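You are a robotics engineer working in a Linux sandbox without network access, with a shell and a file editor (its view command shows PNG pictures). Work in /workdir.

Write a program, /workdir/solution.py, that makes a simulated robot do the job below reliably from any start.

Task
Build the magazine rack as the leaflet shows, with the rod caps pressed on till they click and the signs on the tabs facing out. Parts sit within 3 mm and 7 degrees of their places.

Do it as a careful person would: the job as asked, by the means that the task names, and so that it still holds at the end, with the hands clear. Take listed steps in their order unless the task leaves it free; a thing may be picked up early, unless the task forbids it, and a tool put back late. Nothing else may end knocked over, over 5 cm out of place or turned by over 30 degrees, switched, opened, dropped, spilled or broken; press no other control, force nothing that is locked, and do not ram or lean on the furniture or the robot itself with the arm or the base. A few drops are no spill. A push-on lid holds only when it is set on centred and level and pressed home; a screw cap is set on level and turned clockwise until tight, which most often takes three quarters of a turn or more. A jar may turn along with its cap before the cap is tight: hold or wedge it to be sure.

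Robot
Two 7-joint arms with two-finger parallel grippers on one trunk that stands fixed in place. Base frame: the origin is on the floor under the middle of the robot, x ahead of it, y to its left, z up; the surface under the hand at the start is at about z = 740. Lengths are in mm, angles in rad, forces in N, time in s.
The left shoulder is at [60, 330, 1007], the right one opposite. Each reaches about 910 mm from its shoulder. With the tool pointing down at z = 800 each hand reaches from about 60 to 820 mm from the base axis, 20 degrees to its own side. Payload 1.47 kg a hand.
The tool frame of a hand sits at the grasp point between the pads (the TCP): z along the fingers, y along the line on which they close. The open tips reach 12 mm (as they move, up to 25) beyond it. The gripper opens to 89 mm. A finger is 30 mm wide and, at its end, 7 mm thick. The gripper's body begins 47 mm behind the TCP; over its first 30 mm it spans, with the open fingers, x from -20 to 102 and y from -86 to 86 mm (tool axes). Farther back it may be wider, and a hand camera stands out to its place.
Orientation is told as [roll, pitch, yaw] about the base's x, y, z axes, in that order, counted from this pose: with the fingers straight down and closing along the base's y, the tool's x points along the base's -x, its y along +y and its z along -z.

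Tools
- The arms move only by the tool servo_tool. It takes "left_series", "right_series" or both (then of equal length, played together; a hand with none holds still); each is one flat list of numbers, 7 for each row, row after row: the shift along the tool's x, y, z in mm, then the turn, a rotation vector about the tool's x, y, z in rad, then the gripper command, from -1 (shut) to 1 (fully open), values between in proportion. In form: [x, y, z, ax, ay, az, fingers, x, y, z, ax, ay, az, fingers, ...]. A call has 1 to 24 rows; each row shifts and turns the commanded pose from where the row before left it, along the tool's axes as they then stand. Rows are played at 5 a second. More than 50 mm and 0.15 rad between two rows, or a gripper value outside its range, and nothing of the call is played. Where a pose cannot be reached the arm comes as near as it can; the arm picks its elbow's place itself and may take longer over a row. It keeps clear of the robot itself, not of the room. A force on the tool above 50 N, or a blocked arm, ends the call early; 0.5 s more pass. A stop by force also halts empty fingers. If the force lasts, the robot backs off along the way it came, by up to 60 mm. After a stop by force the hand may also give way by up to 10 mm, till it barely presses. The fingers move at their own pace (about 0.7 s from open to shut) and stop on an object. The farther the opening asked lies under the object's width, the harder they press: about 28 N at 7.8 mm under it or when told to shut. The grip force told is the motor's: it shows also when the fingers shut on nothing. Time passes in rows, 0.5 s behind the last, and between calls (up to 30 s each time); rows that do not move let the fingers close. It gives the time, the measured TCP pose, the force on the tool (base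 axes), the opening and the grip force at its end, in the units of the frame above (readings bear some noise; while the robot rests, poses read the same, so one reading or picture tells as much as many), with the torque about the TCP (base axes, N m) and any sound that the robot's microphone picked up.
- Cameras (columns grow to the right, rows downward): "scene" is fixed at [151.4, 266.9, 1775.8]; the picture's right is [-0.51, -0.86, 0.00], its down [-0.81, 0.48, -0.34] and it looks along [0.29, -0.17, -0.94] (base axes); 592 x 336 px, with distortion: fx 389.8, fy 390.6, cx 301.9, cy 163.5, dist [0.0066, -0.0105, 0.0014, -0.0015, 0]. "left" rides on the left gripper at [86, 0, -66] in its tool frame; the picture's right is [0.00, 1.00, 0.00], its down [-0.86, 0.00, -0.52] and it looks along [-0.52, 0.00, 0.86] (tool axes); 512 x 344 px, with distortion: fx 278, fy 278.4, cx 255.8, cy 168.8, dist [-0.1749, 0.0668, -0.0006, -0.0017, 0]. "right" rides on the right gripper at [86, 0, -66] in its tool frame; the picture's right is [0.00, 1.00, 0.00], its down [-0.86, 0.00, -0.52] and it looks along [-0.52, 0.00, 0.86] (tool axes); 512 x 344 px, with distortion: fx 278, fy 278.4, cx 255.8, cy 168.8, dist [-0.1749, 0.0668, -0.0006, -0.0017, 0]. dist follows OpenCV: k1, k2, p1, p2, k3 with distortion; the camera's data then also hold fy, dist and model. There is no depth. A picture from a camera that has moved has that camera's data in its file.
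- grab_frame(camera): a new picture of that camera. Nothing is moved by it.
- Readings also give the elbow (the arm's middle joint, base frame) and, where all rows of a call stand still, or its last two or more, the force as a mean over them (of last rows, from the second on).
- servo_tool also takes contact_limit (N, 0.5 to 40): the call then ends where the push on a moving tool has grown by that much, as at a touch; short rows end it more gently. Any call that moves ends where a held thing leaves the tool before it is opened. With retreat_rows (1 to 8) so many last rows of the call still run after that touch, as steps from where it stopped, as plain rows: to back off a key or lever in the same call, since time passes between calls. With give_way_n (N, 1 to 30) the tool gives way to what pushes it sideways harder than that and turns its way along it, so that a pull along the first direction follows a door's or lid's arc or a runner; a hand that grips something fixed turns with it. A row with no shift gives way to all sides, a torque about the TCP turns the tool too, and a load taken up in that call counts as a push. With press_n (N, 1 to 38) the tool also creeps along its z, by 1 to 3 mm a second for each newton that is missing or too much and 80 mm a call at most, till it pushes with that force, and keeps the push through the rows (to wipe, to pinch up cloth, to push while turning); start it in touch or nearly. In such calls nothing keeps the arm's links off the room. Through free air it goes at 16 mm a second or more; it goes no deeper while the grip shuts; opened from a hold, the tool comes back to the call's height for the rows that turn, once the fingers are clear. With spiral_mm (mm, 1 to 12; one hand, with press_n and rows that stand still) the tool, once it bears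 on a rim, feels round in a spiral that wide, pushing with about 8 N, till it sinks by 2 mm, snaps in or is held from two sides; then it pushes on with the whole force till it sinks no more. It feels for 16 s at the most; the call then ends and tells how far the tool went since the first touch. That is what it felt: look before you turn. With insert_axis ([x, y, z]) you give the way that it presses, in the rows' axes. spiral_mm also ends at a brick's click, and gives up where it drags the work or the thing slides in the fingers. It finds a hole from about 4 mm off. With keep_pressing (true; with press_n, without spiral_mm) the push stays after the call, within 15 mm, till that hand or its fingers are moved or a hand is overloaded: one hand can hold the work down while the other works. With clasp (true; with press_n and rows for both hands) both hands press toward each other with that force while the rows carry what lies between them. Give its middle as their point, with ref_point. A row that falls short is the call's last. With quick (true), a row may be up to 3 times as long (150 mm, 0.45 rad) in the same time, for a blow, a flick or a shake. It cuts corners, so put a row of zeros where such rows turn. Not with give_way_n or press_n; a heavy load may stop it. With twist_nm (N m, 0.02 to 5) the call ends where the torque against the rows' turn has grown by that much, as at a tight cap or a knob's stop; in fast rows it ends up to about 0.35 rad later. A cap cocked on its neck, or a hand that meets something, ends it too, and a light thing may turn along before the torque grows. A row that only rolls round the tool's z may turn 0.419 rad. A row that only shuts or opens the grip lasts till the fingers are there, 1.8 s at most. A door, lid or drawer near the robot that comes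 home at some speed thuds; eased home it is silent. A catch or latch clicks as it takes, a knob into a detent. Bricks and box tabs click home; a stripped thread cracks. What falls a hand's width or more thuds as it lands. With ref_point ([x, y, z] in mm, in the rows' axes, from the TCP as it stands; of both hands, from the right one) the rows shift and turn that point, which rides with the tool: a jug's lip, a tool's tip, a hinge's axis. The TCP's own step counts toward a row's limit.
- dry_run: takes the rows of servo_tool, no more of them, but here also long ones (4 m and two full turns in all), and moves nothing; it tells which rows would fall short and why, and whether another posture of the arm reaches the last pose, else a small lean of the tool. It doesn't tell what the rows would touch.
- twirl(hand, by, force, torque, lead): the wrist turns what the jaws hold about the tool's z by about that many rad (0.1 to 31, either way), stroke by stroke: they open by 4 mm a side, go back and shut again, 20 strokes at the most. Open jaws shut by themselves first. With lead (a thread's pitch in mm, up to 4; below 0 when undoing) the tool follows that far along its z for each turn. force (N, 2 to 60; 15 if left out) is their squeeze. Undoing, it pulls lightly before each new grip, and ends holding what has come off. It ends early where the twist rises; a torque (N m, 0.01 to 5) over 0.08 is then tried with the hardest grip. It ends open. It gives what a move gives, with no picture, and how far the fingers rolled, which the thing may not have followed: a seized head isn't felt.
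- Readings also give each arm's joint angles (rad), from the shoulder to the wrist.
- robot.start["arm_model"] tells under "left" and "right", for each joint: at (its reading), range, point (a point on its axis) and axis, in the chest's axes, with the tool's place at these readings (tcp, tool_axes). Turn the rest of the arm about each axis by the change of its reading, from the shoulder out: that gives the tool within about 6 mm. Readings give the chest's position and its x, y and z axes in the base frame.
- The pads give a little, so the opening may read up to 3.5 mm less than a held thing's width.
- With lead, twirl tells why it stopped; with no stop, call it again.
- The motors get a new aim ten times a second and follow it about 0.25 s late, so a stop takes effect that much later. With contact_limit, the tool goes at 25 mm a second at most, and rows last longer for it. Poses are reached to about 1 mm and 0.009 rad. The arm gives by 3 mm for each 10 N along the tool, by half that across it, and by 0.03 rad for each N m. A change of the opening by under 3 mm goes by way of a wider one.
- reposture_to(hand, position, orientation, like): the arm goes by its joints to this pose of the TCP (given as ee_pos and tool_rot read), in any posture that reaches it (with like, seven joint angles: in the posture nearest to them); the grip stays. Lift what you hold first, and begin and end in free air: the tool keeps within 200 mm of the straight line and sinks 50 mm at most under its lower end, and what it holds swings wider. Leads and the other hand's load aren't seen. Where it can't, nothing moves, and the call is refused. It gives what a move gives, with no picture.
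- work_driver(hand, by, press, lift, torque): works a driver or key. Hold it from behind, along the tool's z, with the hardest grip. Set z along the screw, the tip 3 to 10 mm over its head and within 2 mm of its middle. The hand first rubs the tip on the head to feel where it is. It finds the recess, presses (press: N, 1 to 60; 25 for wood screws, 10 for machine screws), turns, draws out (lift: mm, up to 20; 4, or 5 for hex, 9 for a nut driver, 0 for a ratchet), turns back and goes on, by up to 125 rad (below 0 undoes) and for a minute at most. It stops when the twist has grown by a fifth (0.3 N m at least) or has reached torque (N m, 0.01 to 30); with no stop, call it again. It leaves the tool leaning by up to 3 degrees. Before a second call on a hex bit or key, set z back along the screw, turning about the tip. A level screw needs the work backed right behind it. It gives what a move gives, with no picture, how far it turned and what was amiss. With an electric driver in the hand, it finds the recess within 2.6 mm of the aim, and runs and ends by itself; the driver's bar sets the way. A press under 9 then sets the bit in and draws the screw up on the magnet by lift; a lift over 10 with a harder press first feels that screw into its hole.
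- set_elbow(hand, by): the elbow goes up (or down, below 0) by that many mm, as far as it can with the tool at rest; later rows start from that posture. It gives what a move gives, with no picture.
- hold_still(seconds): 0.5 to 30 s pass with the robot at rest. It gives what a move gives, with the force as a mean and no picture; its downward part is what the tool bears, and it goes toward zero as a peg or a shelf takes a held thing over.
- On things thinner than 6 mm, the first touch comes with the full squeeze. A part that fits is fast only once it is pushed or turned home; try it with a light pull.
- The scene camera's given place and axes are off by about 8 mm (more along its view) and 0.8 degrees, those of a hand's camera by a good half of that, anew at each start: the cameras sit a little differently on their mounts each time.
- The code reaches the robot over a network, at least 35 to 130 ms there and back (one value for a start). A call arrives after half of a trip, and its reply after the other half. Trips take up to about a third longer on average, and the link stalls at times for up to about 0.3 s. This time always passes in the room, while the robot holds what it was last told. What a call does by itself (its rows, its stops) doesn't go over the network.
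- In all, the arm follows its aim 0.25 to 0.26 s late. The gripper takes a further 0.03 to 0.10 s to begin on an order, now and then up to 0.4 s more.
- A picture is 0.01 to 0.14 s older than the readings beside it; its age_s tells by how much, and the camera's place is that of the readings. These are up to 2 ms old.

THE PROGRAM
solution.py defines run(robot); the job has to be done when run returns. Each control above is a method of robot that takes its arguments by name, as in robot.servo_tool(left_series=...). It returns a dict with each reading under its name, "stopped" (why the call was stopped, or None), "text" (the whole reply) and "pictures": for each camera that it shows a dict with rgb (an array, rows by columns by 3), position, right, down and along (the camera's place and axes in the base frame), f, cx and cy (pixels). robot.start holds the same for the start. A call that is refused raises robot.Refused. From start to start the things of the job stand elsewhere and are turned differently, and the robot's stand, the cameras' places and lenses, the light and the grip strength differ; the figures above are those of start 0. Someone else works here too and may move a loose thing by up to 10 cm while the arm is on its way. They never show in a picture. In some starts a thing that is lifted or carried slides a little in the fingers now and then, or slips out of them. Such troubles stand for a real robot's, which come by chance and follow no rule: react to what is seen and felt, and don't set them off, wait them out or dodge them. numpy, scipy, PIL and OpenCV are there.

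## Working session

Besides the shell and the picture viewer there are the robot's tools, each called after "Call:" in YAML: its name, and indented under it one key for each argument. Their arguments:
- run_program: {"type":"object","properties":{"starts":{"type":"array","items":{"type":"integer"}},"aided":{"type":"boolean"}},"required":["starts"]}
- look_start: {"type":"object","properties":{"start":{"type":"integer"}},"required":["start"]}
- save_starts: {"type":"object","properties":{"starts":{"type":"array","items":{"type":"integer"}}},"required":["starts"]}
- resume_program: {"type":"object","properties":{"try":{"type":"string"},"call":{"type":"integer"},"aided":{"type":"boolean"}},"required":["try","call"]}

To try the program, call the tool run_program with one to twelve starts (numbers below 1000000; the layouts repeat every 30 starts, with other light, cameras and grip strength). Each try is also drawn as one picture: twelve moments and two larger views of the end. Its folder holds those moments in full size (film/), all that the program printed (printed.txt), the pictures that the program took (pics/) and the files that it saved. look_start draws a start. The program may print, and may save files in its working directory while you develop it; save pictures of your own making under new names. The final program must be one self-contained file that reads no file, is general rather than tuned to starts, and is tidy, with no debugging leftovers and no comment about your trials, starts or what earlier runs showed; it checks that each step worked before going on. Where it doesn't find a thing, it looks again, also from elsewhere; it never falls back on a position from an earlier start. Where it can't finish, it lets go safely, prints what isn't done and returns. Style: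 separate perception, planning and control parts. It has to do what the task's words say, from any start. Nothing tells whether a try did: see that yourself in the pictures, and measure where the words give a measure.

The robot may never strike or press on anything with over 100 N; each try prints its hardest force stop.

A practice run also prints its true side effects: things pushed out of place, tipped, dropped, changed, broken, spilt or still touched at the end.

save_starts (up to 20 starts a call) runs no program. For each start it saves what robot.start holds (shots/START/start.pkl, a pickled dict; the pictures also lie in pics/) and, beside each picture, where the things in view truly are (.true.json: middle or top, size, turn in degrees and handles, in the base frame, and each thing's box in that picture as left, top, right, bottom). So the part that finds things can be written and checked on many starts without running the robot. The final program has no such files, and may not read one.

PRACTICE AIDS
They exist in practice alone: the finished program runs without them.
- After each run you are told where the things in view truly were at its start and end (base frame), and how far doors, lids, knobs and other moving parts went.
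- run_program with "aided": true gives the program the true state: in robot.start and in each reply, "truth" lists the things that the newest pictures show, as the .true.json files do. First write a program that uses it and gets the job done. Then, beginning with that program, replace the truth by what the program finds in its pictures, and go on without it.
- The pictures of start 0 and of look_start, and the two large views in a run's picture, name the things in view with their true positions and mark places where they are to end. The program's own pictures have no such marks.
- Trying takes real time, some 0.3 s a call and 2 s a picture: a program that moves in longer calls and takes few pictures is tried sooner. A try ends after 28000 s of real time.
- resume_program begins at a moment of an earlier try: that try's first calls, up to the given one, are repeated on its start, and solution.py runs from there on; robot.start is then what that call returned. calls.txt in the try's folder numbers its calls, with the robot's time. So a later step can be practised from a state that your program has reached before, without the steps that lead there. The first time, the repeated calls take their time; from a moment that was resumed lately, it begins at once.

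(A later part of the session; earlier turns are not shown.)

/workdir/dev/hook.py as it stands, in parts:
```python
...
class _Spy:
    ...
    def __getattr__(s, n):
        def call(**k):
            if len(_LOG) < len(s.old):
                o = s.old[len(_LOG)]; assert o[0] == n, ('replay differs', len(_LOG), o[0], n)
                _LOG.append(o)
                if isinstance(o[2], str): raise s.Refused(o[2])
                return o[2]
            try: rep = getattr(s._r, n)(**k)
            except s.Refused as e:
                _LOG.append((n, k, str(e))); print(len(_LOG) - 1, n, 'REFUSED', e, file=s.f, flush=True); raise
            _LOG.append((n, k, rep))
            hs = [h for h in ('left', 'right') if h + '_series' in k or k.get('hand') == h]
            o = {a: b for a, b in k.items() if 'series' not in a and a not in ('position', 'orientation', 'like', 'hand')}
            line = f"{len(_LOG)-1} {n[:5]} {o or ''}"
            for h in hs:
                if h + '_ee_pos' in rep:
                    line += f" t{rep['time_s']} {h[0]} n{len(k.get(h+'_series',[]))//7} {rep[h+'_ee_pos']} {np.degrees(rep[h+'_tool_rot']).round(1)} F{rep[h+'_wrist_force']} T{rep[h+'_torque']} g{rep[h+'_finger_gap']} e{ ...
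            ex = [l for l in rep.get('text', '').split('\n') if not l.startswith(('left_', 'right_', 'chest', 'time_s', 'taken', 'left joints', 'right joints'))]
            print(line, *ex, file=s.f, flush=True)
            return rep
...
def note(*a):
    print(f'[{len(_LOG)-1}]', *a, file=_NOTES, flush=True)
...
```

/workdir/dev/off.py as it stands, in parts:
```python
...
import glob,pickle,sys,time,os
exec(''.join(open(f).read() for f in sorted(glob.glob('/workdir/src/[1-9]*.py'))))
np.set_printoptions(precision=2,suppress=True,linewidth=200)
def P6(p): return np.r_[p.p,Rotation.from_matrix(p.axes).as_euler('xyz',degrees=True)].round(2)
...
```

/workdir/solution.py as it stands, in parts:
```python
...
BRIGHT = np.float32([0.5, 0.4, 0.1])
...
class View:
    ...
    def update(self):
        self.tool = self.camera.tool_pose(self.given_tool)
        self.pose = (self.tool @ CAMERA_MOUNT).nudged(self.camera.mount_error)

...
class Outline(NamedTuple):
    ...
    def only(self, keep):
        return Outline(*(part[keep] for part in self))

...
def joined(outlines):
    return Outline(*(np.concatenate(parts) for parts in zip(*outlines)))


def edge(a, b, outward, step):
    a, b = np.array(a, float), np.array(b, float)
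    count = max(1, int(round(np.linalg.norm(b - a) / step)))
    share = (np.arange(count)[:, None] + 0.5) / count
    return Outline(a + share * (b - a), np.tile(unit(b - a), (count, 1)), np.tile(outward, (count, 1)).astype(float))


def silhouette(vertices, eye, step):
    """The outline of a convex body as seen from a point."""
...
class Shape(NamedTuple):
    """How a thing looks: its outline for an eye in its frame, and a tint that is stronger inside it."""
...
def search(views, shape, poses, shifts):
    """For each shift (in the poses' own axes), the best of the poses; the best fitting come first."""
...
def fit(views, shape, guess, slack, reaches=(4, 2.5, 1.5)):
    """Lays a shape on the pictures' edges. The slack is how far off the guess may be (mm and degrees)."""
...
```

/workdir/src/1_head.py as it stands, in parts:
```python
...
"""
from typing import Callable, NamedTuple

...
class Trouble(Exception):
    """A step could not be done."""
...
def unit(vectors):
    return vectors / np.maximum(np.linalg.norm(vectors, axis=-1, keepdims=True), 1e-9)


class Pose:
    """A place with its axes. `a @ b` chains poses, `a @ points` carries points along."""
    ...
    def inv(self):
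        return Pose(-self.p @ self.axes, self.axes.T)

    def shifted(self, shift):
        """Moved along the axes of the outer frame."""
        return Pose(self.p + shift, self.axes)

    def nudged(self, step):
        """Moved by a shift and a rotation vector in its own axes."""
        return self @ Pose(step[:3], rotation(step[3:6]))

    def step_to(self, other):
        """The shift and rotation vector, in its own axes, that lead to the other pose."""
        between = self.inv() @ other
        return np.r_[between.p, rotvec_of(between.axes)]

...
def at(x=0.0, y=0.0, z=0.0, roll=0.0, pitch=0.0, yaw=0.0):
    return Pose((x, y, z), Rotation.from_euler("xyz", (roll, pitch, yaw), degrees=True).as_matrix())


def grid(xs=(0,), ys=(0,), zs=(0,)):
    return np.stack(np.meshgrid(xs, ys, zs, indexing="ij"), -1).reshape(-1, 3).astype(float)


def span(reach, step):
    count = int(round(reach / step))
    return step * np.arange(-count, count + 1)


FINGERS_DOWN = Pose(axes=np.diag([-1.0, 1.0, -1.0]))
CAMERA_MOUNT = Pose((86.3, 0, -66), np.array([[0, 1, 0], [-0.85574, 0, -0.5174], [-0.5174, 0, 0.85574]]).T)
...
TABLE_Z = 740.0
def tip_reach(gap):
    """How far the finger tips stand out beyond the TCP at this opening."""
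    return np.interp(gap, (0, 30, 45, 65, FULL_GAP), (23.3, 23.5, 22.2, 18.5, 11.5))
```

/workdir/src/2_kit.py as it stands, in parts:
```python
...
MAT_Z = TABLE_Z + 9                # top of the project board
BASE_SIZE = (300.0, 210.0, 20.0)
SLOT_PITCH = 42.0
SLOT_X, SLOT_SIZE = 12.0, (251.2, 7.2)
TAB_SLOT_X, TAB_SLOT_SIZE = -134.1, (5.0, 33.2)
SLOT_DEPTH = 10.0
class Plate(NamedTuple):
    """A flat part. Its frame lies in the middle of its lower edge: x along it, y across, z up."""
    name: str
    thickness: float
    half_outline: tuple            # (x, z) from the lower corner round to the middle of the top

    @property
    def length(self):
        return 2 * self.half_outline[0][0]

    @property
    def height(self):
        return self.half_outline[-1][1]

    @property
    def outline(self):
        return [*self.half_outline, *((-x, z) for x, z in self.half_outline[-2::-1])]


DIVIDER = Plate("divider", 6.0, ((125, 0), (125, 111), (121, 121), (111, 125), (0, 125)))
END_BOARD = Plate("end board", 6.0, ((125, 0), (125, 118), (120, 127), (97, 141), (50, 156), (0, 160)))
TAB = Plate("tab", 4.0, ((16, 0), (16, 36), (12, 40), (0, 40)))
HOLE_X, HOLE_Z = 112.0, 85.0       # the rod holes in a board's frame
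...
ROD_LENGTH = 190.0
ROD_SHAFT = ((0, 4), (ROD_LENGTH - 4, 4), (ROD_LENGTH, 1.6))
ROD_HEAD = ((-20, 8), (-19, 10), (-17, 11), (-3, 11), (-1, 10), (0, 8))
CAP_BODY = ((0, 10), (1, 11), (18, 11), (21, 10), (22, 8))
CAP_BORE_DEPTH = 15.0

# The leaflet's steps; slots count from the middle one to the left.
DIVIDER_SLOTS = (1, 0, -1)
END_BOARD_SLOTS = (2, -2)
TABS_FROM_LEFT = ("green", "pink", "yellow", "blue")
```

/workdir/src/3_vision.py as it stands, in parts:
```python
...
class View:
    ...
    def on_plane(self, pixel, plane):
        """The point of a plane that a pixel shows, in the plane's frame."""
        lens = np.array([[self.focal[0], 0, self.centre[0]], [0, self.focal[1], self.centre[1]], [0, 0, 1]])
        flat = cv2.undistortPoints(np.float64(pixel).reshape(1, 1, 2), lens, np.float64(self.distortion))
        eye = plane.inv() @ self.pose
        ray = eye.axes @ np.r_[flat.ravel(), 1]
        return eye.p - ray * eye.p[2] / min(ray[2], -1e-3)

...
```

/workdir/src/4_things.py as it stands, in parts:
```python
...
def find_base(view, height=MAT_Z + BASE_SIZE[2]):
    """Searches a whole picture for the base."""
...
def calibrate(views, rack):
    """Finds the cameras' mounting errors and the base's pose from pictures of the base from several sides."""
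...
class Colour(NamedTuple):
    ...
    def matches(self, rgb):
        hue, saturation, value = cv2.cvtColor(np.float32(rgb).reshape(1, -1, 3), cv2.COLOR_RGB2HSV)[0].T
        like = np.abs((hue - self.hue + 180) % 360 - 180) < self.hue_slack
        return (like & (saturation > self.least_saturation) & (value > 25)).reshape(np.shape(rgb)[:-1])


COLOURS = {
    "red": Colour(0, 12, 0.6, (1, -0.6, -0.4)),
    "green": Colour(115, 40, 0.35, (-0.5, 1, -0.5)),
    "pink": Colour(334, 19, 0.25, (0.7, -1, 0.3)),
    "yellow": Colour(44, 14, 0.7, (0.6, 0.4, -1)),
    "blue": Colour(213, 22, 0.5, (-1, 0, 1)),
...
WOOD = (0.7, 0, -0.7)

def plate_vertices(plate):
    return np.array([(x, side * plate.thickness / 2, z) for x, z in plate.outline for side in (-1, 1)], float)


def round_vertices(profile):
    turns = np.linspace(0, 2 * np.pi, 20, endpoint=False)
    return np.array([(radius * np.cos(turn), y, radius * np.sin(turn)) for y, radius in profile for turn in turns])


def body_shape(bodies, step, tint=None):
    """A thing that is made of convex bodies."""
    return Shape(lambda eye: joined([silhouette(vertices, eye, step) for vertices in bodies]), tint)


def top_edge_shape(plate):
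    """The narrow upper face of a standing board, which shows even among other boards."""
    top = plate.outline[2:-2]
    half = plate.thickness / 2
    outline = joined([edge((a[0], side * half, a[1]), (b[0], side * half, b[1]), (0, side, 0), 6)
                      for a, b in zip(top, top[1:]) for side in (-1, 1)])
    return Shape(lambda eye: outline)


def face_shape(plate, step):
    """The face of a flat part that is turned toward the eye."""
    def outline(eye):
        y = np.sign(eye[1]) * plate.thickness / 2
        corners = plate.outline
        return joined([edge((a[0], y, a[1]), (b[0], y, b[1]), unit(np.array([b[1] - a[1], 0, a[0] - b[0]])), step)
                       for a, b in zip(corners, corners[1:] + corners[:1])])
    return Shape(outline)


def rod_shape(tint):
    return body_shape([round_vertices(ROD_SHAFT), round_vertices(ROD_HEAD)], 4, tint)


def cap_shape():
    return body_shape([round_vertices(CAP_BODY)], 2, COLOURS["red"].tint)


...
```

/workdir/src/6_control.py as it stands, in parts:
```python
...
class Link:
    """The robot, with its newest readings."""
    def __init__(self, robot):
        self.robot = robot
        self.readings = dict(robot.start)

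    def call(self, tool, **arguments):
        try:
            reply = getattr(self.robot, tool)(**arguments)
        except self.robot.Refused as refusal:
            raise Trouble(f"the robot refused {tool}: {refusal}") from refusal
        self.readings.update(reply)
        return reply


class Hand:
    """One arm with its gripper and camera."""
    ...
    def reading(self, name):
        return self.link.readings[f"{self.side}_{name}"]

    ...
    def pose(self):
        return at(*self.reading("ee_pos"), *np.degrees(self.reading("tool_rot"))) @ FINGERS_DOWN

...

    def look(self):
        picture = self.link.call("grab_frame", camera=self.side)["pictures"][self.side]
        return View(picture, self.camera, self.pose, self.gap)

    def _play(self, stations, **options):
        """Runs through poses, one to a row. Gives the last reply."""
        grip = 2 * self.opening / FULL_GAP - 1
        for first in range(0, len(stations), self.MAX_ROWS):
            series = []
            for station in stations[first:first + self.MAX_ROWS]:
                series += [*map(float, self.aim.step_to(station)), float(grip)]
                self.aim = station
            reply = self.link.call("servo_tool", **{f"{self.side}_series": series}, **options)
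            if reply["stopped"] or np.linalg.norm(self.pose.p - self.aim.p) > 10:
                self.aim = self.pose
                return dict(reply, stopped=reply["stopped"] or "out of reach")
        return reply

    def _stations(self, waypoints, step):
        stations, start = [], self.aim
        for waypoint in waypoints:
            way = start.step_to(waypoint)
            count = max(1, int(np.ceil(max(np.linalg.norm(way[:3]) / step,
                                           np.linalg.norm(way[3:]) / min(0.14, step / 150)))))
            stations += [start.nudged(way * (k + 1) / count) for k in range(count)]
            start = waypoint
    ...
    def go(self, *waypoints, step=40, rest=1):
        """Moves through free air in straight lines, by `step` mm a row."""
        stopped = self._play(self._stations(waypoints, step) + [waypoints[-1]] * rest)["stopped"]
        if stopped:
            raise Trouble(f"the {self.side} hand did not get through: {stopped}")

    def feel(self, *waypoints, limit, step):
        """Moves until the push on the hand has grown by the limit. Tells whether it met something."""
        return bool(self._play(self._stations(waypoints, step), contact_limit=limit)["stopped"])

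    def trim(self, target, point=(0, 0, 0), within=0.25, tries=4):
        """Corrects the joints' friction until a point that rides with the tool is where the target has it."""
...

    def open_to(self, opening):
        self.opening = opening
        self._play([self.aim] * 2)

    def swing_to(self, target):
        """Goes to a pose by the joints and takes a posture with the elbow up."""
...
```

View /tmp/a.png

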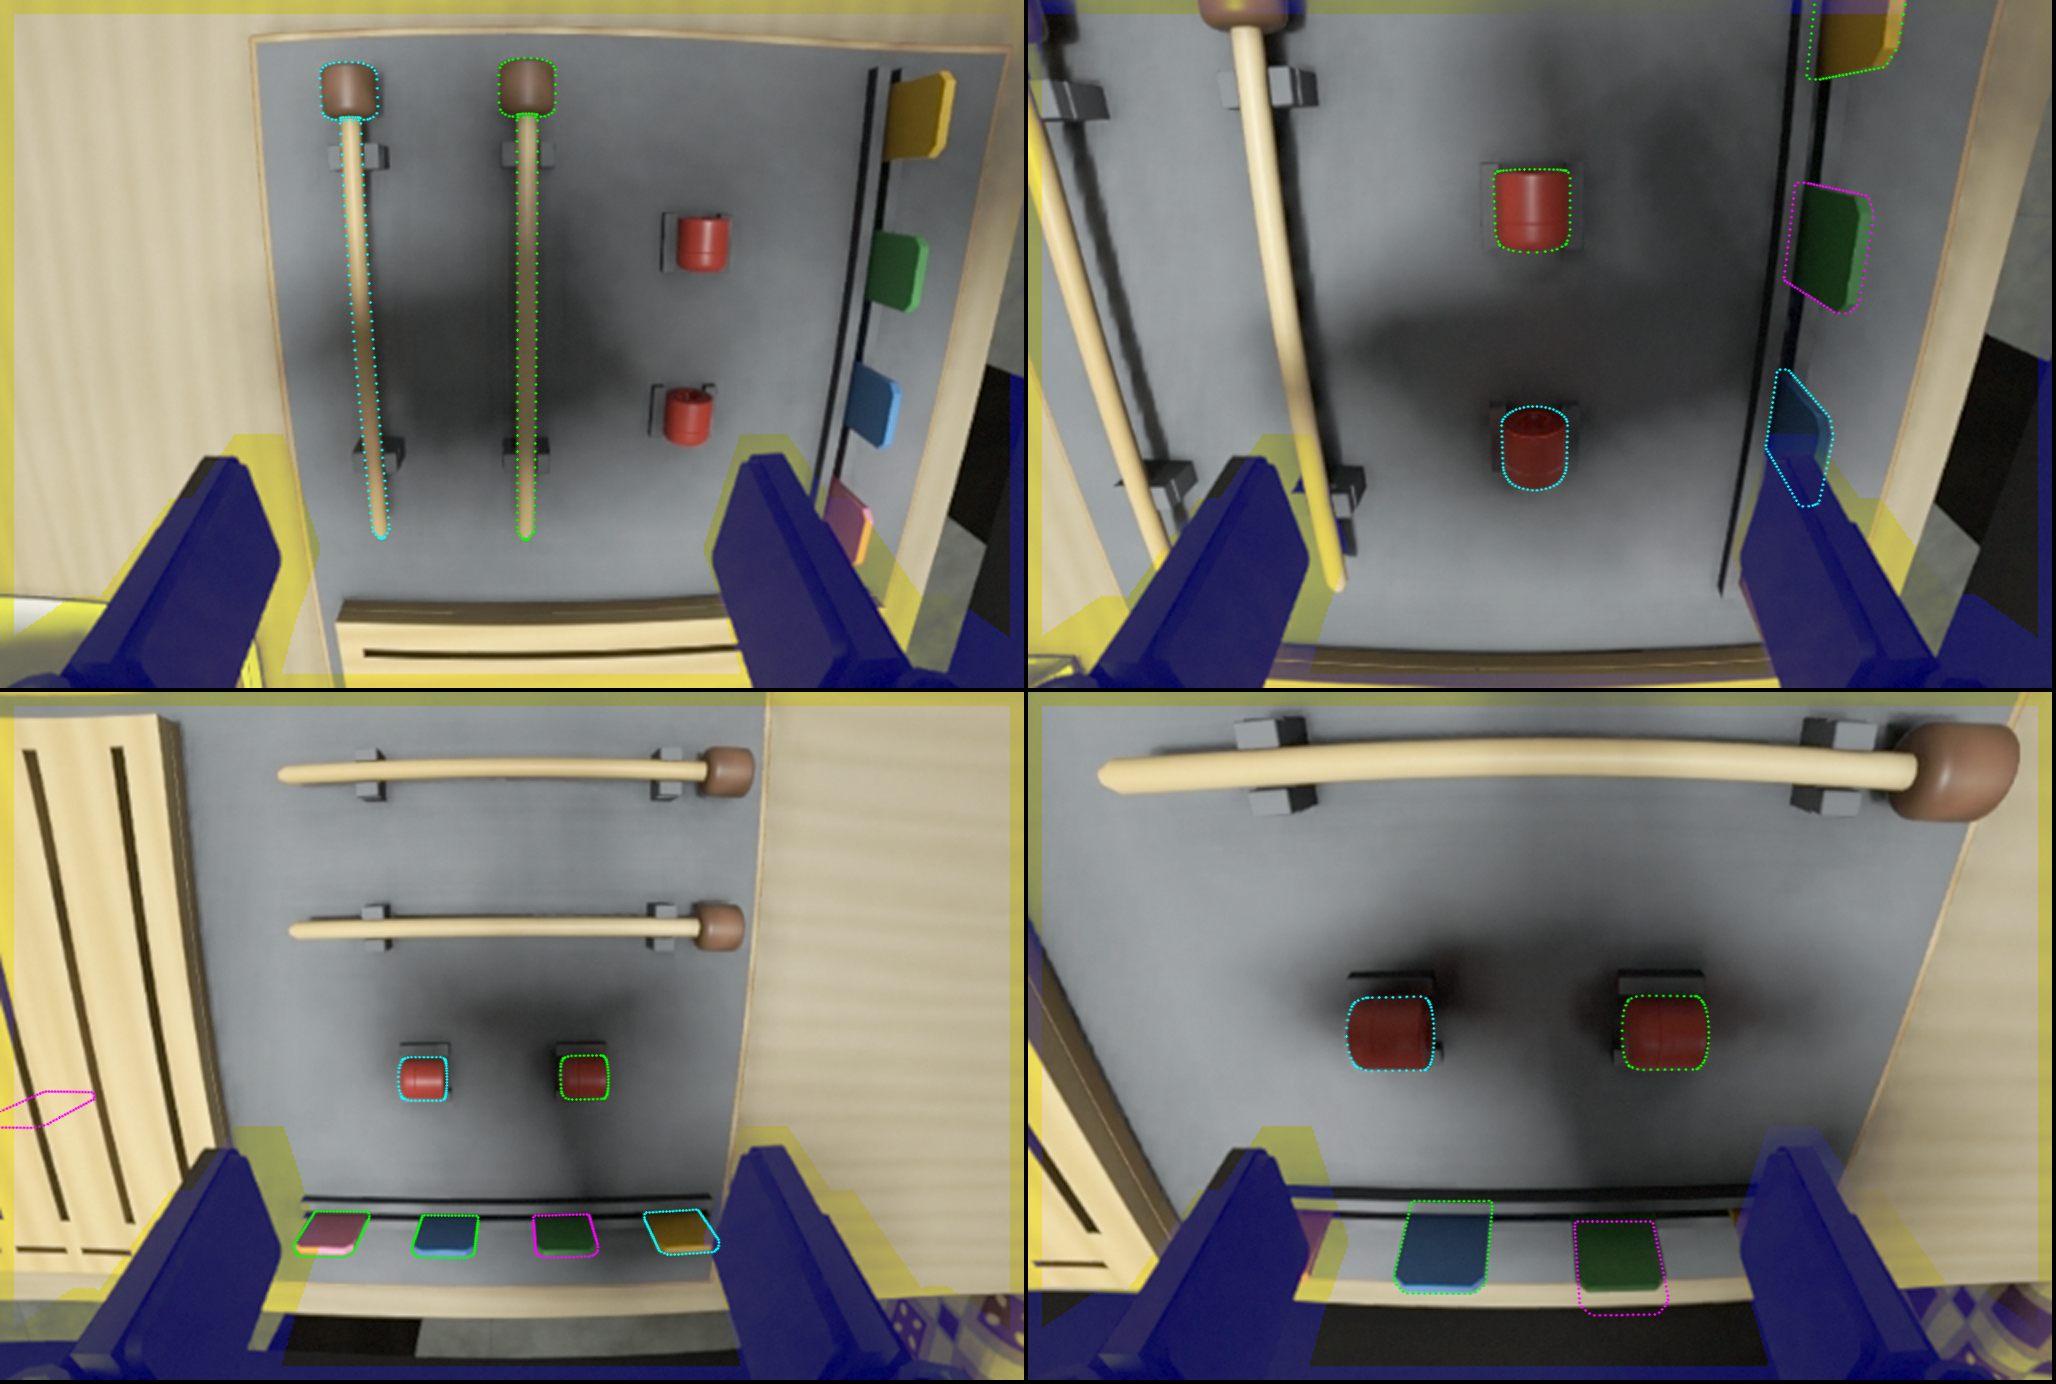

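```bash
cd /workdir; python3 - <<'E'
s=open('src/4_things.py').read()
s=s[:s.index("def plate_vertices")]
s+='''def plate_vertices(plate):
    return np.array([(x, side * plate.thickness / 2, z) for x, z in plate.outline for side in (-1, 1)], float)


def round_vertices(profile):
    turns = np.linspace(0, 2 * np.pi, 20, endpoint=False)
    return np.array([(radius * np.cos(turn), y, radius * np.sin(turn)) for y, radius in profile for turn in turns])


def body_shape(bodies, step, tint=None, above=-np.inf):
    """A thing made of convex bodies, as far as it stands above a height in its frame."""
    def outline(eye):
        whole = joined([silhouette(vertices, eye, step) for vertices in bodies])
        return whole.only(whole.points[:, 2] > above)
    return Shape(outline, tint)


def top_edge_shape(plate, tint):
    """The narrow upper face of a standing board, which shows even among other boards."""
    top = plate.outline[2:-2]
    half = plate.thickness / 2
    outline = joined([edge((a[0], side * half, a[1]), (b[0], side * half, b[1]), (0, side, 0), 6)
                      for a, b in zip(top, top[1:]) for side in (-1, 1)])
    return Shape(lambda eye: outline, tint)


def face_shape(plate, step):
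    """The face of a flat part that is turned toward the eye."""
    def outline(eye):
        y = np.sign(eye[1]) * plate.thickness / 2
        corners = plate.outline
        return joined([edge((a[0], y, a[1]), (b[0], y, b[1]), unit(np.array([b[1] - a[1], 0, a[0] - b[0]])), step)
                       for a, b in zip(corners, corners[1:] + corners[:1])])
    return Shape(outline)


def distinct(candidates, apart, count):
    """The first few of the candidates that do not lie on an earlier one."""
    kept = []
    for candidate in candidates:
        if all((np.abs(other.pose.step_to(candidate.pose)[:3]) > apart).any() for other in kept):
            kept.append(candidate)
            if len(kept) == count:
                break
    return kept


def colour_spots(view, colour, plane):
    """Where patches of a colour lie on a plane, in its frame; the largest come first."""
    mask = cv2.morphologyEx(np.uint8(colour.matches(view.rgb)) * view.free, cv2.MORPH_OPEN, np.ones((3, 3)))
    _, _, sizes, centres = cv2.connectedComponentsWithStats(mask)
    order = [k for k in np.argsort(-sizes[:, cv2.CC_STAT_AREA]) if k and sizes[k, cv2.CC_STAT_AREA] > 40]
    return [view.on_plane(centres[k], plane) for k in order]


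def best_fits(views, shape, candidates, slack):
    fits = [fit(views, shape, candidate.pose, slack) for candidate in candidates]
    for f in fits: note('cand', P6(f.pose), round(f.quality, 2))
    return sorted((found for found in fits if found.quality > GOOD_FIT), key=lambda found: -found.quality)


def find_boards(views, mat, part):
    """Boards that stand on the project board, left of the base."""
    near = BASE_SIZE[1] / 2 + 10
    shifts = grid(span(96, 8), np.arange(near, near + 350))
    candidates = distinct(search(views, part.at_rest, [mat], shifts), (300, 15, 9), 4)
    return best_fits(views, part.at_rest, candidates, (3, 2, 1, 0, 0, 1))


def find_rods(views, mat, part):
    """Rods that lie on their rests, right of the base."""
    shifts = grid(span(170, 2), span(90, 3) - BASE_SIZE[1] / 2 - ROD_LENGTH - 70, [ROD_REST])
    candidates = distinct(search(views, part.at_rest, [mat], shifts), (15, 300, 9), 3)
    return best_fits(views, part.at_rest, candidates, (2, 3, 1, 0.5, 0, 1))


def find_coloured(views, mat, part):
    """Small parts of one colour that lie or stand on the project board, right of the base."""
    middle = part.middle
    level = mat @ at(z=part.height)
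    candidates = []
    for spot in [spot for view in views for spot in colour_spots(view, part.colour, level)[:5]]:
        if spot[1] < -BASE_SIZE[1] / 2 - 15 and abs(spot[0]) < 200:
            poses = [level @ at(*spot, yaw=part.yaw + turn) @ Pose(-middle) for turn in span(10, 10)]
            candidates.append(next(search(views, part.at_rest, poses, grid(span(12, 1), span(12, 1)))))
    return best_fits(views, part.at_rest, distinct(candidates, (10, 10, 9), 4), (2, 2, 0.5, 0.5, 0, 4))


'''
open('src/4_things.py','w').write(s)
E
cat > src/5_plan.py <<'E'
# ---------------------------------------------------------------------------------------------
# Planning: poses of the tool, grasps and places
# ---------------------------------------------------------------------------------------------

SHOULDERS = {"left": np.array([60.0, 330.0]), "right": np.array([60.0, -330.0])}
CAMERA_DIP = 58.8                  # how far the camera looks below the level when the fingers point down


def tool_at(place, yaw, lean=0.0):
    """Fingers down, with the camera looking toward the yaw; a lean swings both that way."""
    return at(*place, pitch=-lean, yaw=yaw) @ FINGERS_DOWN


def viewpoint(target, distance, yaw, dip):
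    """The tool's pose from which its camera looks at a point."""
    axes = (tool_at((0, 0, 0), yaw, CAMERA_DIP - dip) @ CAMERA_MOUNT).axes
    return Pose(np.array(target) - distance * axes[:, 2], axes) @ CAMERA_MOUNT.inv()


def upright_posture(side, tool):
    """Rough joint angles for a pose, with the elbow over the line from the shoulder to the hand."""
    dx, dy = tool.p[:2] - SHOULDERS[side]
    sense = 1 if side == "right" else -1
    azimuth = np.arctan2(dy, dx)
    wrist = (sense * (azimuth - np.radians(tool.yaw))) % (2 * np.pi) - np.pi
    return [float(sense * azimuth), 0.0, 0.0, 2.0, 0.0, 1.1, float(wrist)]


def pinch(point, yaw, lean, width, depth):
    """The tool's pose in which the shut fingers' tips reach so far past a point."""
    return tool_at(point, yaw, lean) @ at(z=depth - tip_reach(width))


class Part(NamedTuple):
    """How a kind of part is found and taken."""
    name: str
    finder: Callable
    lookouts: tuple                # sets of viewpoints in the rack's frame, to be tried in turn
    at_rest: Shape
    carried: Shape
    grasp: Pose                    # the tool in the part's frame
    width: float                   # between the fingers
    opening: float
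    colour: Colour = None
    middle: np.ndarray = None      # of its coloured patch, in its frame
    height: float = 0.0            # of that middle over the project board
    yaw: float = 0.0


def board_part(plate, tint):
    lookouts = [[viewpoint((x, y, 110), distance, 180, 80) for y in ys]
                for x, distance, ys in ((0, 270, (170, 260, 350)), (30, 300, (400, 300, 200)))]
    return Part(plate.name, find_boards, lookouts, top_edge_shape(plate, tint), face_shape(plate, 6),
                pinch((0, 0, plate.height), 180, 0, plate.thickness, 18), plate.thickness, 22)


def rod_part():
    bodies = [round_vertices(ROD_SHAFT), round_vertices(ROD_HEAD)]
    lookouts = [[viewpoint((70, -275, 0), 250, 90, 75)],
                [viewpoint((0, -300, 0), 330, 90, 80), viewpoint((60, -300, 0), 330, 130, 70)]]
    return Part("rod", find_rods, lookouts, body_shape(bodies, 4, WOOD), body_shape(bodies, 4),
                pinch((0, -18.5, 0), 90, 25, 22, 7.5), 22, 40)


def cap_part():
    red = COLOURS["red"]
    shape = body_shape([round_vertices(CAP_BODY)], 2, red.tint)
    lookouts = [[viewpoint((-20, -260, 0), 240, 270, 55)], [viewpoint((20, -250, 0), 320, 250, 60)]]
    return Part("rod cap", find_coloured, lookouts, shape, shape, pinch((0, 16.5, 0), 270, 12, 22, 4.5), 22, 38,
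                red, np.array([0, 11.0, 0]), 11)


def tab_part(name):
    colour = COLOURS[name]
    body = [plate_vertices(TAB)]
    lookouts = [[viewpoint((-100, -240, 0), 300, 0, 75)], [viewpoint((-60, -230, 0), 360, -25, 75)]]
    return Part(f"{name} tab", find_coloured, lookouts, body_shape(body, 2, colour.tint, above=12),
                body_shape(body, 2, colour.tint), pinch((0, 6, TAB.height), -90, 13, TAB.length, 14), TAB.length, 48,
                colour, np.array([0, 0, 24.0]), 24, 90)


BOARD_PARTS = {DIVIDER: board_part(DIVIDER, BRIGHT), END_BOARD: board_part(END_BOARD, None)}
ROD_PART = rod_part()
CAP_PART = cap_part()

OVER_ALL = END_BOARD.height + 25   # a height over the base at which fingers and small parts clear every board
INSPECTION = at(SLOT_X, 2 * SLOT_PITCH, END_BOARD.height - 5)
INSPECTOR = viewpoint(INSPECTION @ (0, 0, 60), 390, 90, 15)
PARKING = {"left": tool_at((0, 230, 290), 180), "right": tool_at((0, -400, 290), 90)}


def board_slot(index):
    return at(SLOT_X, index * SLOT_PITCH)


def tab_slot(index):
    """Counted from the left; a tab's y axis points out of its sign."""
    return at(TAB_SLOT_X, (1.5 - index) * SLOT_PITCH, yaw=90)


def rod_place(end):
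    """At the near (-1) or far (1) end of the boards."""
    return at(SLOT_X + end * HOLE_X, min(END_BOARD_SLOTS) * SLOT_PITCH - END_BOARD.thickness / 2, HOLE_Z - SLOT_DEPTH)


def tilted_in(slot, plate, inset, across, lift, tilt):
    """A plate with one lower corner dipped into its slot, when the lift is 0; it tilts about the slot's rim."""
    rim = np.array([-plate.length / 2, 0, DIP])
    return slot @ at(rim[0] + inset, across, lift, pitch=-tilt) @ Pose(-rim)


def next_try(misses, play=0.5, doubt=0.9):
    """Where across a slot to try, given the places at which the plate stood on the rim."""
    spots = span(4 * doubt, 0.1)
    belief = np.exp(-0.5 * (spots / doubt) ** 2)
    for miss in misses:
        belief[np.abs(spots - miss) < play] *= 0.1
    return spots[ndimage.uniform_filter1d(belief, 9).argmax()]


DIP = 4.5
GOOD_FIT = 0.6


E
python3 - <<'E'
s=open('/workdir/src/6_control.py').read()
s=s.replace('''            reply = self.link.call("servo_tool", **{f"{self.side}_series": series}, **options)
            if reply["stopped"] or np.linalg.norm(self.pose.p - self.aim.p) > 10:
                self.aim = self.pose
                return dict(reply, stopped=reply["stopped"] or "out of reach")
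        return reply
''','''            reply = self.link.call("servo_tool", **{f"{self.side}_series": series}, **options)
            if reply["stopped"] or np.linalg.norm(self.pose.p - self.aim.p) > 15:
                self.aim = self._nearest_on([start, *stations[first:first + self.MAX_ROWS]])
                return dict(reply, stopped=reply["stopped"] or "out of reach")
        return reply

    def _nearest_on(self, stations):
        """The commanded pose after a stop: it lies on the rows' line, as far along as the tool got."""
        line = [a.nudged(a.step_to(b) * share) for a, b in zip(stations, stations[1:]) for share in np.linspace(0, 1, 21)]
        tool = self.pose
        nearest = min(line, key=lambda pose: np.linalg.norm(pose.p - tool.p))
        return nearest if np.linalg.norm(nearest.p - tool.p) < 4 else tool
''').replace('''            series = []
            for station''','''            series, start = [], self.aim
            for station''')
s=s.replace('''        self.readings.update(reply)
        return reply
''','''        self.readings.update(reply)
        self.heard_click |= "click" in reply["text"]
        return reply
''').replace('''        self.readings = dict(robot.start)
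''','''        self.readings = dict(robot.start)
        self.heard_click = False
''')
s=s.replace('''    def open_to(self, opening):
        self.opening = opening
        self._play([self.aim] * 2)
''','''    def open_to(self, opening, rest=2):
        self.opening = opening
        self._play([self.aim] * rest)
''')
open('/workdir/src/6_control.py','w').write(s)
E
cat > src/7_steps.py <<'E'
# ---------------------------------------------------------------------------------------------
# The job, step by step
# ---------------------------------------------------------------------------------------------

class Builder:
    """Knows the hands and where the rack stands, and does the leaflet's steps."""

    def __init__(self, robot):
        self.link = Link(robot)
        self.left, self.right = Hand(self.link, "left"), Hand(self.link, "right")
        self.rack = None
        self.sightings = {}

    @property
    def mat(self):
        return self.rack @ at(z=-BASE_SIZE[2])

    def look_from(self, hand, viewpoint_on_rack):
        hand.go(self.rack @ viewpoint_on_rack, rest=2)
        return hand.look()

    def rise(self, hand, height):
        """Goes straight up until the TCP is so high over the base."""
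        hand.go(hand.aim.shifted((0, 0, max(0.0, self.rack.p[2] + height - hand.aim.p[2]))), rest=0)

    def park(self, hand):
        self.rise(hand, OVER_ALL + 25)
        hand.go(self.rack @ PARKING[hand.side], rest=0)

    # Step 1 -----------------------------------------------------------------------------------

    def survey_base(self):
        for hand in (self.left, self.right):
            hand.go(hand.aim.shifted((0, 0, max(0.0, TABLE_Z + 340 - hand.aim.p[2]))), rest=0)
        self.right.swing_to(tool_at((400, -400, TABLE_Z + 340), 120))
        overviews = [viewpoint((x, y, MAT_Z), 450, 180, 80) for x, y in ((450, 130), (450, 330), (400, -70))]
        self.left.swing_to(overviews[0])
        for overview in overviews:
            self.left.go(overview)
            views = [self.left.look()]
            self.rack, quality = find_base(views[0])
            if quality > GOOD_FIT:
                break
        else:
            raise Trouble("the base is not to be seen")
        for hand in (self.left, self.right):
            views += [self.look_from(hand, viewpoint(*sight)) for sight in CALIBRATION_SIGHTS[hand.side]]
            self.rack, quality = calibrate(views, self.rack)
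            note('cal', P6(self.rack), quality, hand.camera.mount_error * [1, 1, 1, 1e3, 1e3, 1e3])
            if quality < GOOD_FIT:
                raise Trouble("the pictures of the base do not agree")
            if hand is self.left:
                self.park(hand)

    # Taking parts -----------------------------------------------------------------------------

    def sight(self, hand, part):
        """Where such a part lies, from an earlier look or a new one."""
        known = self.sightings.setdefault(part.name, [])
        for lookout in part.lookouts:
            if not known:
                self.rise(hand, OVER_ALL)
                known += part.finder([self.look_from(hand, place) for place in lookout], self.mat, part)
        if not known:
            raise Trouble(f"no {part.name} is to be seen")
        return known.pop(0).pose

    def fetch(self, hand, part):
        """Takes a part and lifts it out of its holder. Gives its pose in the tool's frame."""
        for _ in range(4):
            place = self.sight(hand, part)
            hand.opening = part.opening
            above = (place @ part.grasp).shifted((0, 0, 55))
            hand.go(Pose((*above.p[:2], max(above.p[2], hand.aim.p[2])), above.axes), above, rest=2)
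            place, quality = fit([hand.look()], part.at_rest, place, (1.5, 1.5, 0.3, 0, 0, 1))
            note('close', part.name, P6(self.rack.inv() @ place), quality)
            if quality > 0.4 and self.grip(hand, part, place):
                held = hand.pose.inv() @ place
                hand.go(hand.aim.shifted((0, 0, 25)), step=10, rest=0)
                return held
            hand.go(above)
            self.sightings[part.name].clear()
        raise Trouble(f"the {part.name} could not be taken")

    def grip(self, hand, part, place):
        grasp = place @ part.grasp
        hand.go(grasp.shifted((0, 0, 30)), rest=0)
        if not hand.feel(grasp, limit=5, step=5):
            hand.trim(grasp, within=0.5, tries=2)
            hand.open_to(0)
            note('gap', hand.gap)
            if hand.holds(part):
                return True
            hand.open_to(part.opening)
        return False

    # Steps 2, 3 and 6: flat parts into slots --------------------------------------------------

    def seat(self, hand, held, plate, slot):
        """Dips one corner into the slot, slides it to the slot's end, levels the plate and presses it down."""
        inset = plate.inset
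        corner = held @ (-plate.length / 2, 0, 0)

        def tool(lift, tilt=plate.tilt):
            return tilted_in(slot, plate, inset, across, lift, tilt) @ held.inv()

        misses = []
        for _ in range(10):
            across = next_try(misses)
            hand.go(tool(DIP + 2.5), step=8, rest=0)
            hand.trim(tool(DIP + 2.5), corner, tries=2)
            blocked = hand.feel(tool(0), limit=3, step=0.7)
            note('peck', round(across, 2), blocked, (slot.inv() @ hand.pose @ corner).round(2), hand.reading('wrist_force'))
            if not blocked:
                break
            misses.append((slot.inv() @ hand.pose @ corner)[1])
        else:
            return False
        inset = -2.0
        wall = hand.feel(tool(0), limit=3, step=0.7)
        inset = (slot.inv() @ hand.aim @ held @ (-plate.length / 2, 0, DIP))[0] + plate.length / 2
        note('wall', wall, round(inset, 2), hand.reading('wrist_force'))
        if hand.feel(tool(-1.5, tilt=0), limit=6, step=1.2):
            note('level blocked', P6(slot.inv() @ hand.pose @ held), hand.reading('wrist_force'))
            return False
        inset += 0.6
        hand.feel(tool(DIP - SLOT_DEPTH - 6, tilt=0), limit=12, step=1.2)
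        note('seated', P6(slot.inv() @ hand.pose @ held), hand.reading('wrist_force'), hand.reading('torque'))
        return (slot.inv() @ hand.pose @ held).p[2] < 2 - SLOT_DEPTH

    def release(self, hand, part, opening):
        """Lets the part settle between barely opened fingers before they leave it."""
        hand.open_to(part.width + 3.5, rest=4)
        hand.open_to(opening)
        hand.go(hand.aim.shifted((0, 0, 30)), step=10, rest=0)

    def inspect_board(self, part, held):
        """Shows the carried board to the right camera."""
        self.rise(self.left, INSPECTION.p[2] + part.grasp.p[2])
        self.left.go(self.rack @ INSPECTION @ held.inv(), step=30, rest=2)
        view = self.right.look()
        guess = self.left.pose @ held
        grip = at(z=part.grasp.p[2] - 15)
        poses = [guess @ grip @ at(pitch=pitch) @ grip.inv() for pitch in span(12, 1)]
        rough = next(search([view], part.carried, poses, grid(span(15, 1.5), [0], span(15, 1.5))))
        found = fit([view], part.carried, rough.pose, (2, 0.3, 2, 0.2, 1, 0.1))
        note('held', P6(guess.inv() @ found.pose), found.quality)
        if found.quality < 0.4 or not self.left.holds(part):
            raise Trouble(f"the {part.name} has left the fingers")
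        step = guess.step_to(found.pose) * (1, 0, 1, 0, 1, 0)
        return held.nudged(step)

    def set_board(self, plate, index):
        hand, part = self.left, BOARD_PARTS[plate]
        self.right.go(self.rack @ INSPECTOR, rest=0)
        held = self.fetch(hand, part)
        held = part.grasp.inv().nudged(part.grasp.inv().step_to(held) * (1, 0, 1, 0, 0, 0))
        slot = self.rack @ board_slot(index)
        for _ in range(3):
            held = self.inspect_board(part, held)
            hand.go(*(slot @ at(z=height) @ held.inv() for height in (DIVIDER.height + 5, 25)), step=30, rest=0)
            if self.seat(hand, held, plate, slot):
                self.release(hand, part, part.opening)
                view = hand.look()
                f = fit([view], part.at_rest, next(search([view], part.at_rest, [slot @ at(z=-10)], grid([0], span(14, .5)))).pose, (0, 2, 0, 0, 0, .3)); note('lean', P6(slot.inv() @ f.pose), f.quality)
                self.rise(hand, OVER_ALL + 25)
                return
        raise Trouble(f"the {part.name} does not go into its slot")

    def set_tab(self, index, colour):
        hand = self.tab_hand
        part = tab_part(colour)
        held = self.fetch(hand, part)
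        slot = self.rack @ tab_slot(index)
        for _ in range(3):
            hover = slot @ at(z=DIP + 10)
            self.rise(hand, 95)
            hand.go((hover @ held.inv()).shifted((0, 0, 30)), hover @ held.inv(), step=30, rest=2)
            held = self.measure_held(hand, part, held, (2, 2, 2, 5, 3, 1))
            if self.seat(hand, held, TAB, slot):
                self.release(hand, part, part.width + 3.5)
                hand.look()
                return
        raise Trouble(f"the {part.name} does not go into its slot")

    def measure_held(self, hand, part, held, slack):
        view = hand.look()
        guess = hand.pose @ held
        found = fit([view], part.carried, guess, slack, reaches=(8, 4, 2.5, 1.5))
        note('held', P6(guess.inv() @ found.pose), found.quality)
        if not hand.holds(part):
            raise Trouble(f"the {part.name} has left the fingers")
        return hand.pose.inv() @ found.pose

    # Step 4: the rods -------------------------------------------------------------------------

    def thread_rod(self, end):
        hand = self.right
        place = self.rack @ rod_place(end)
        held = self.fetch(hand, ROD_PART)
        before = place @ at(y=-ROD_LENGTH - 15)
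        hand.go(before @ at(y=-30) @ held.inv(), before @ held.inv(), step=30, rest=2)
        for _ in range(3):
            held = self.measure_held(hand, ROD_PART, held, (0.5, 0.5, 1.5, 2, 0, 1))
            hand.go(before @ held.inv(), step=10, rest=0)
            hand.trim(before @ held.inv(), held @ (0, ROD_LENGTH, 0), within=0.5, tries=2)
            blocked = hand.feel(place @ held.inv(), limit=6, step=4)
            note('rod', blocked, P6(place.inv() @ hand.pose @ held), hand.reading('wrist_force'), hand.reading('torque'))
            if (place.inv() @ hand.pose @ held).p[1] > -2:
                hand.open_to(ROD_PART.opening)
                hand.go(hand.aim @ at(z=-50), step=15, rest=0)
                hand.look()
                return
            hand.go(before @ held.inv(), step=10)
        raise Trouble("the rod does not go through the boards")

    # Step 5: the caps -------------------------------------------------------------------------

    def press_cap(self, end):
        hand, backer = self.left, self.right
        rod = self.rack @ rod_place(end)
        place = rod @ at(y=ROD_LENGTH - CAP_BORE_DEPTH)
        self.park(backer)
        held = self.fetch(hand, CAP_PART)
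        before = place @ at(y=CAP_BORE_DEPTH + 15)
        self.rise(hand, OVER_ALL + 25)
        over = before @ at(y=20) @ held.inv()
        hand.go(Pose((*over.p[:2], hand.aim.p[2]), over.axes), over, before @ held.inv(), step=35, rest=2)
        backer.opening = ROD_PART.opening
        backer.go(rod @ ROD_PART.grasp @ at(z=-60), rest=2)
        backer.look()
        backer.feel(rod @ ROD_PART.grasp, limit=5, step=5)
        backer.open_to(0)
        note('backer gap', backer.gap)
        held = self.measure_held(hand, CAP_PART, held, (0.5, 1.5, 1.5, 4, 0, 1))
        hand.go(before @ held.inv(), step=10, rest=0)
        hand.trim(before @ held.inv(), held.p, within=0.4, tries=2)
        for y in (14, 11, 8, 6, 4, 2, 0, -2, -4, -6, -8, -10, -12):
            hand.go(place @ at(y=y) @ held.inv(), step=2, rest=3)
            note('cap', y, P6(place.inv() @ hand.pose @ held), hand.reading('wrist_force'), backer.reading('wrist_force'), (rod.inv() @ backer.pose @ ROD_PART.grasp.inv()).p, self.link.heard_click)
            if self.link.heard_click or abs(hand.reading('wrist_force')[1]) > 30:
                break
        hand.look()
        self.link.heard_click = False
        for h, p in ((hand, CAP_PART), (backer, ROD_PART)):
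            h.open_to(p.opening)
        for h in (hand, backer):
            h.go(h.aim @ at(z=-50), step=15)
            h.look()

    def prepare_tabs(self):
        self.tab_hand, idle = (self.left, self.right) if self.rack.p[1] < 135 else (self.right, self.left)
        self.park(self.left)
        self.park(self.right)
        if idle is self.right:
            idle.go(tool_at((450, -600, 1080), 90))
        self.tab_hand.swing_to(self.rack @ tool_at((-60, -150, 310), 0))

    def steps(self):
        return [("finding the base", self.survey_base),
                *((f"divider {k + 1}", partial(self.set_board, DIVIDER, slot)) for k, slot in enumerate(DIVIDER_SLOTS)),
                *((f"end board {k + 1}", partial(self.set_board, END_BOARD, slot)) for k, slot in enumerate(END_BOARD_SLOTS)),
                ("parking", partial(self.park, self.left)),
                ("near rod", partial(self.thread_rod, -1)), ("far rod", partial(self.thread_rod, 1)),
                ("near cap", partial(self.press_cap, -1)), ("far cap", partial(self.press_cap, 1)),
                ("parking", self.prepare_tabs),
                *((f"{colour} tab", partial(self.set_tab, k, colour)) for k, colour in enumerate(TABS_FROM_LEFT))]


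def run(robot):
    builder = Builder(robot)
    for name, step in builder.steps():
        note('=====', name)
        try:
            step()
        except Trouble as trouble:
            print(f"Not done: {name}, since {trouble}")
            note(f"Not done: {name}, since {trouble}")
            return
        if name == globals().get('LAST'): return
E
python3 - <<'E'
import re
p='/workdir/src/'
s=open(p+'1_head.py').read(); s=s.replace("from typing import","from functools import partial\nfrom typing import"); open(p+'1_head.py','w').write(s)
s=open(p+'2_kit.py').read()
s=s.replace("round to the middle of the top\n","round to the middle of the top\n    tilt: float = 2.5              # with which it is dipped into its slot, one corner first,\n    inset: float = 4.0             # and how far from the slot's end\n")
s=s.replace("(12, 40), (0, 40)))","(12, 40), (0, 40)), tilt=13, inset=2)").replace("END_BOARD_SLOTS = (2, -2)","END_BOARD_SLOTS = (-2, 2)")
s=s.replace("CAP_BORE_DEPTH = 15.0\n","CAP_BORE_DEPTH = 15.0\nROD_REST = 18.0                    # how high the kit holds a rod's axis over the project board\n")
open(p+'2_kit.py','w').write(s)
s=open(p+'5_plan.py').read()
s=s.replace("OVER_ALL =",'''# (target on the rack, distance, yaw, dip)
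CALIBRATION_SIGHTS = {
    "left": (((50, -70, 0), 300, 180, 55), ((-50, 50, 0), 270, 180, 85), ((0, 0, 0), 330, 270, 85),
             ((0, 30, 0), 330, 235, 55), ((0, -30, 0), 330, 115, 70)),
    "right": (((0, 0, 0), 330, 170, 85), ((50, -50, 0), 300, 130, 60), ((-50, 0, 0), 300, 90, 85),
              ((0, 0, 0), 330, 90, 45)),
}
OVER_ALL =''',1)
open(p+'5_plan.py','w').write(s)
s=open(p+'6_control.py').read()
s=s.replace('''    def look(self):''','''    def holds(self, part):
        return -3.5 < self.gap - part.width < 2

    def look(self):''')
open(p+'6_control.py','w').write(s)
E
cat > build.sh <<'E'
#!/bin/bash
# build.sh ["python line"]  -> solution.py with dev hooks
{ cat src/[1-9]*.py; echo; echo "$1"; cat dev/hook.py; } > solution.py
python3 -m py_compile solution.py
E
echo "def note(*a): print(*a)" >> dev/off.py
./build.sh "LAST='far rod'"; python3 -c "exec(open('dev/off.py').read()); print(P6(INSPECTOR))"
```

```text
[  12.   -184.67  328.31 -180.     43.8   -90.  ]
```

Call:
run_program:
  starts: [3]

```text
start 3: the program ran to its end; ended at 332 s after 230 calls; force stops 0; side effects: none; picture: runs/011_start3/film.png
truly, at the start (base frame, mm): end board middle [465.0, 367.0, 829.0], turned -90.0 degrees; divider middle [465.0, 415.0, 811.0], turned -90.0 degrees; divider middle [465.0, 319.0, 811.0], turned -90.0 degrees; divider middle [465.0, 223.0, 811.0], turned -90.0 degrees; end board middle [465.0, 271.0, 829.0], turned -90.0 degrees; tie rod middle [516.0, -205.0, 767.0], turned 0.0 degrees; tie rod middle [586.0, -205.0, 767.0], turned 0.0 degrees; season tab middle [355.0, -231.0, 769.0], turned -90.0 degrees; season tab middle [355.0, -105.0, 769.0], turned -90.0 degrees; season tab middle [355.0, -294.0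, 769.0], turned -90.0 degrees; season tab middle [355.0, -168.0, 769.0], turned -90.0 degrees; rod cap middle [440.0, -159.0, 760.0], turned -90.0 degrees; rod cap middle [440.0, -239.0, 760.0], turned -90.0 degrees; rack base middle [465.0, 60.0, 759.0], turned -90.0 degrees; rack project board middle [465.0, 60.0, 754.0], turned -90.0 degrees; rack leaflet middle [784.0, 187.0, 873.0], turned -93.0 degrees
truly, at the end (base frame, mm): end board middle [477.0, -18.0, 839.0], turned -90.0 degrees; divider middle [477.0, 22.0, 822.0], turned -90.0 degrees; divider middle [477.0, 106.0, 822.0], turned -90.0 degrees; divider middle [477.0, 64.0, 822.0], turned -90.0 degrees; end board middle [476.0, 144.0, 839.0], turned -90.0 degrees; tie rod middle [589.0, 60.0, 843.0], turned 0.0 degrees; tie rod middle [365.0, 63.0, 843.0], turned 0.0 degrees; season tab middle [355.0, -231.0, 769.0], turned -90.0 degrees; season tab middle [355.0, -105.0, 769.0], turned -90.0 degrees; season tab middle [355.0, -294.0, 769.0], turned -90.0 degrees; season tab middle [355.0, -168.0, 769.0], turned -90.0 degrees; rod cap middle [440.0, -239.0, 760.0], turned -90.0 degrees; rack base middle [465.0, 60.0, 759.0], turned -90.0 degrees; rack project board middle [465.0, 60.0, 754.0], turned -90.0 degrees; rack leaflet middle [784.0, 187.0, 873.0], turned -93.0 degrees
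```

```bash
cd /workdir; cut -c1-200 runs/011_start3/notes.txt | grep -v cand; cat runs/011_start3/printed.txt | head
```

```text
[0] ===== finding the base
[16] cal [464.77  60.21 768.6   -0.05  -0.01   0.01] 0.9669652855543113 [-1.89 -0.93 -6.34  8.89 -9.34 -3.12]
[26] cal [464.81  60.25 768.57  -0.01  -0.01   0.03] 0.9701195219123506 [ 3.92  0.63  8.05 -1.37  0.34  5.44]
[26] ===== divider 1
[36] close divider [ -0.68 258.95 -20.22  -0.     0.     0.05] 0.9285714285714286
[41] gap 5.9
[45] held [ 0.54  0.25  1.17 -0.44  0.38 -0.03] 0.9344262295081968
[50] peck 0.0 True [-121.17   -0.95    1.02] [-0.1, 0.3, -0.7]
[54] peck 0.0 True [-121.67    0.62    0.63] [0.7, -0.3, -0.1]
[58] peck 0.0 False [-120.97    0.32   -4.47] [-0.2, 0.5, -0.6]
[59] wall False -2.0 [3.0, -0.1, -0.7]
[61] seated [-0.13  0.21 -9.2   0.13 -0.02  0.01] [2.0, 0.6, 0.1] [-0.03, -0.03, 0.01]
[65] lean [ -0.     0.31 -10.     0.     0.    -0.  ] 0.6176470588235294
[66] ===== divider 2
[69] close divider [  0.01 162.92 -20.02  -0.     0.     0.04] 0.8857142857142857
[74] gap 6.1
[78] held [ 0.06  0.24  0.93 -0.41 -0.13 -0.04] 0.8688524590163934
[83] peck 0.0 True [-121.55    0.6     1.15] [0.6, -0.5, -0.2]
[87] peck -0.4 False [-120.25   -0.5    -3.87] [0.5, 0.5, -0.7]
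[88] wall False -2.0 [2.1, -0.7, -0.4]
[90] seated [-0.51 -0.89 -9.23  0.13  0.11  0.  ] [0.9, 0.4, 1.2] [0.03, -0.02, 0.03]
[94] lean [ -0.    -0.11 -10.     0.     0.     0.  ] 0.6285714285714286
[95] ===== divider 3
[98] close divider [ -0.42 354.88 -21.02  -0.     0.     0.02] 0.9428571428571428
[103] gap 5.9
[107] held [ 0.84  0.27  2.01 -0.44 -0.25 -0.03] 0.9262295081967213
[112] peck 0.0 True [-121.26    0.83    1.1 ] [-0.4, 0.5, 0.5]
[116] peck -0.1 False [-120.19    0.18   -4.24] [-0.3, -0.1, -1.8]
[117] wall False -2.0 [1.9, -0.3, -0.6]
[119] seated [-0.04 -0.56 -9.1   0.19 -0.01 -0.05] [-1.9, 2.1, 10.1] [0.17, 0.19, 0.04]
[123] lean [  0.     0.16 -10.     0.     0.     0.04] 0.5909090909090909
[124] ===== end board 1
[134] close end board [ -1.35 306.85 -20.29   0.     0.     0.01] 0.8611111111111112
[139] gap 6.1
[143] held [ 1.52 -0.09  0.65  0.14  0.28  0.  ] 0.7777777777777778
[148] peck 0.0 True [-120.81   -0.7     0.25] [-1.3, -0.1, 0.1]
[152] peck 0.2 False [-120.3     0.04   -4.4 ] [0.2, 0.3, -0.7]
[153] wall False -2.0 [1.0, 0.0, -1.8]
[155] seated [-0.2  -0.51 -9.93 -0.22  0.06 -0.05] [0.2, 1.4, 8.6] [0.14, 0.19, -0.04]
[159] lean [  0.    -0.23 -10.     0.    -0.    -0.03] 0.9285714285714286
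[160] ===== end board 2
[163] close end board [ -1.29 210.9  -20.19   0.     0.    -0.03] 0.8472222222222222
[167] gap 6.2
[171] held [ 1.74 -0.03  0.35  0.09 -0.22  0.01] 0.8650793650793651
[176] peck 0.0 True [-120.43    0.32   -0.56] [-0.2, 1.1, 0.1]
[180] peck -0.6 False [-119.94   -0.23   -4.11] [-1.1, 0.9, -2.2]
[181] wall False -2.0 [2.1, 1.5, -0.5]
[183] seated [ -0.24  -0.45 -10.17   0.01   0.02  -0.12] [0.0, 0.4, 0.8] [0.08, 0.01, -0.02]
[187] lean [  0.    -0.24 -10.     0.    -0.    -0.  ] 0.9
[188] ===== parking
[190] ===== near rod
[195] close rod [ 120.34 -350.33   -2.25    0.2     0.     -0.01] 0.8541666666666666
[199] gap 21.7
[202] held [-0.3  -0.66  1.03 -0.29 -0.   -0.22] 0.696
[208] rod False [ 0.41  2.19 -0.17  0.31 -0.    0.17] [-0.3, -0.4, -0.5] [-0.02, 0.03, -0.01]
[211] ===== far rod
[213] close rod [  50.31 -349.88   -2.31    0.37    0.     -0.01] 0.8333333333333334
[218] gap 21.6
[221] held [-0.2  -0.88  0.72 -0.34  0.    0.26] 0.728
[227] rod False [ 0.2   1.06 -0.39 -0.08 -0.16  0.01] [-3.6, -1.8, 2.9] [0.04, 0.03, 0.08]
```

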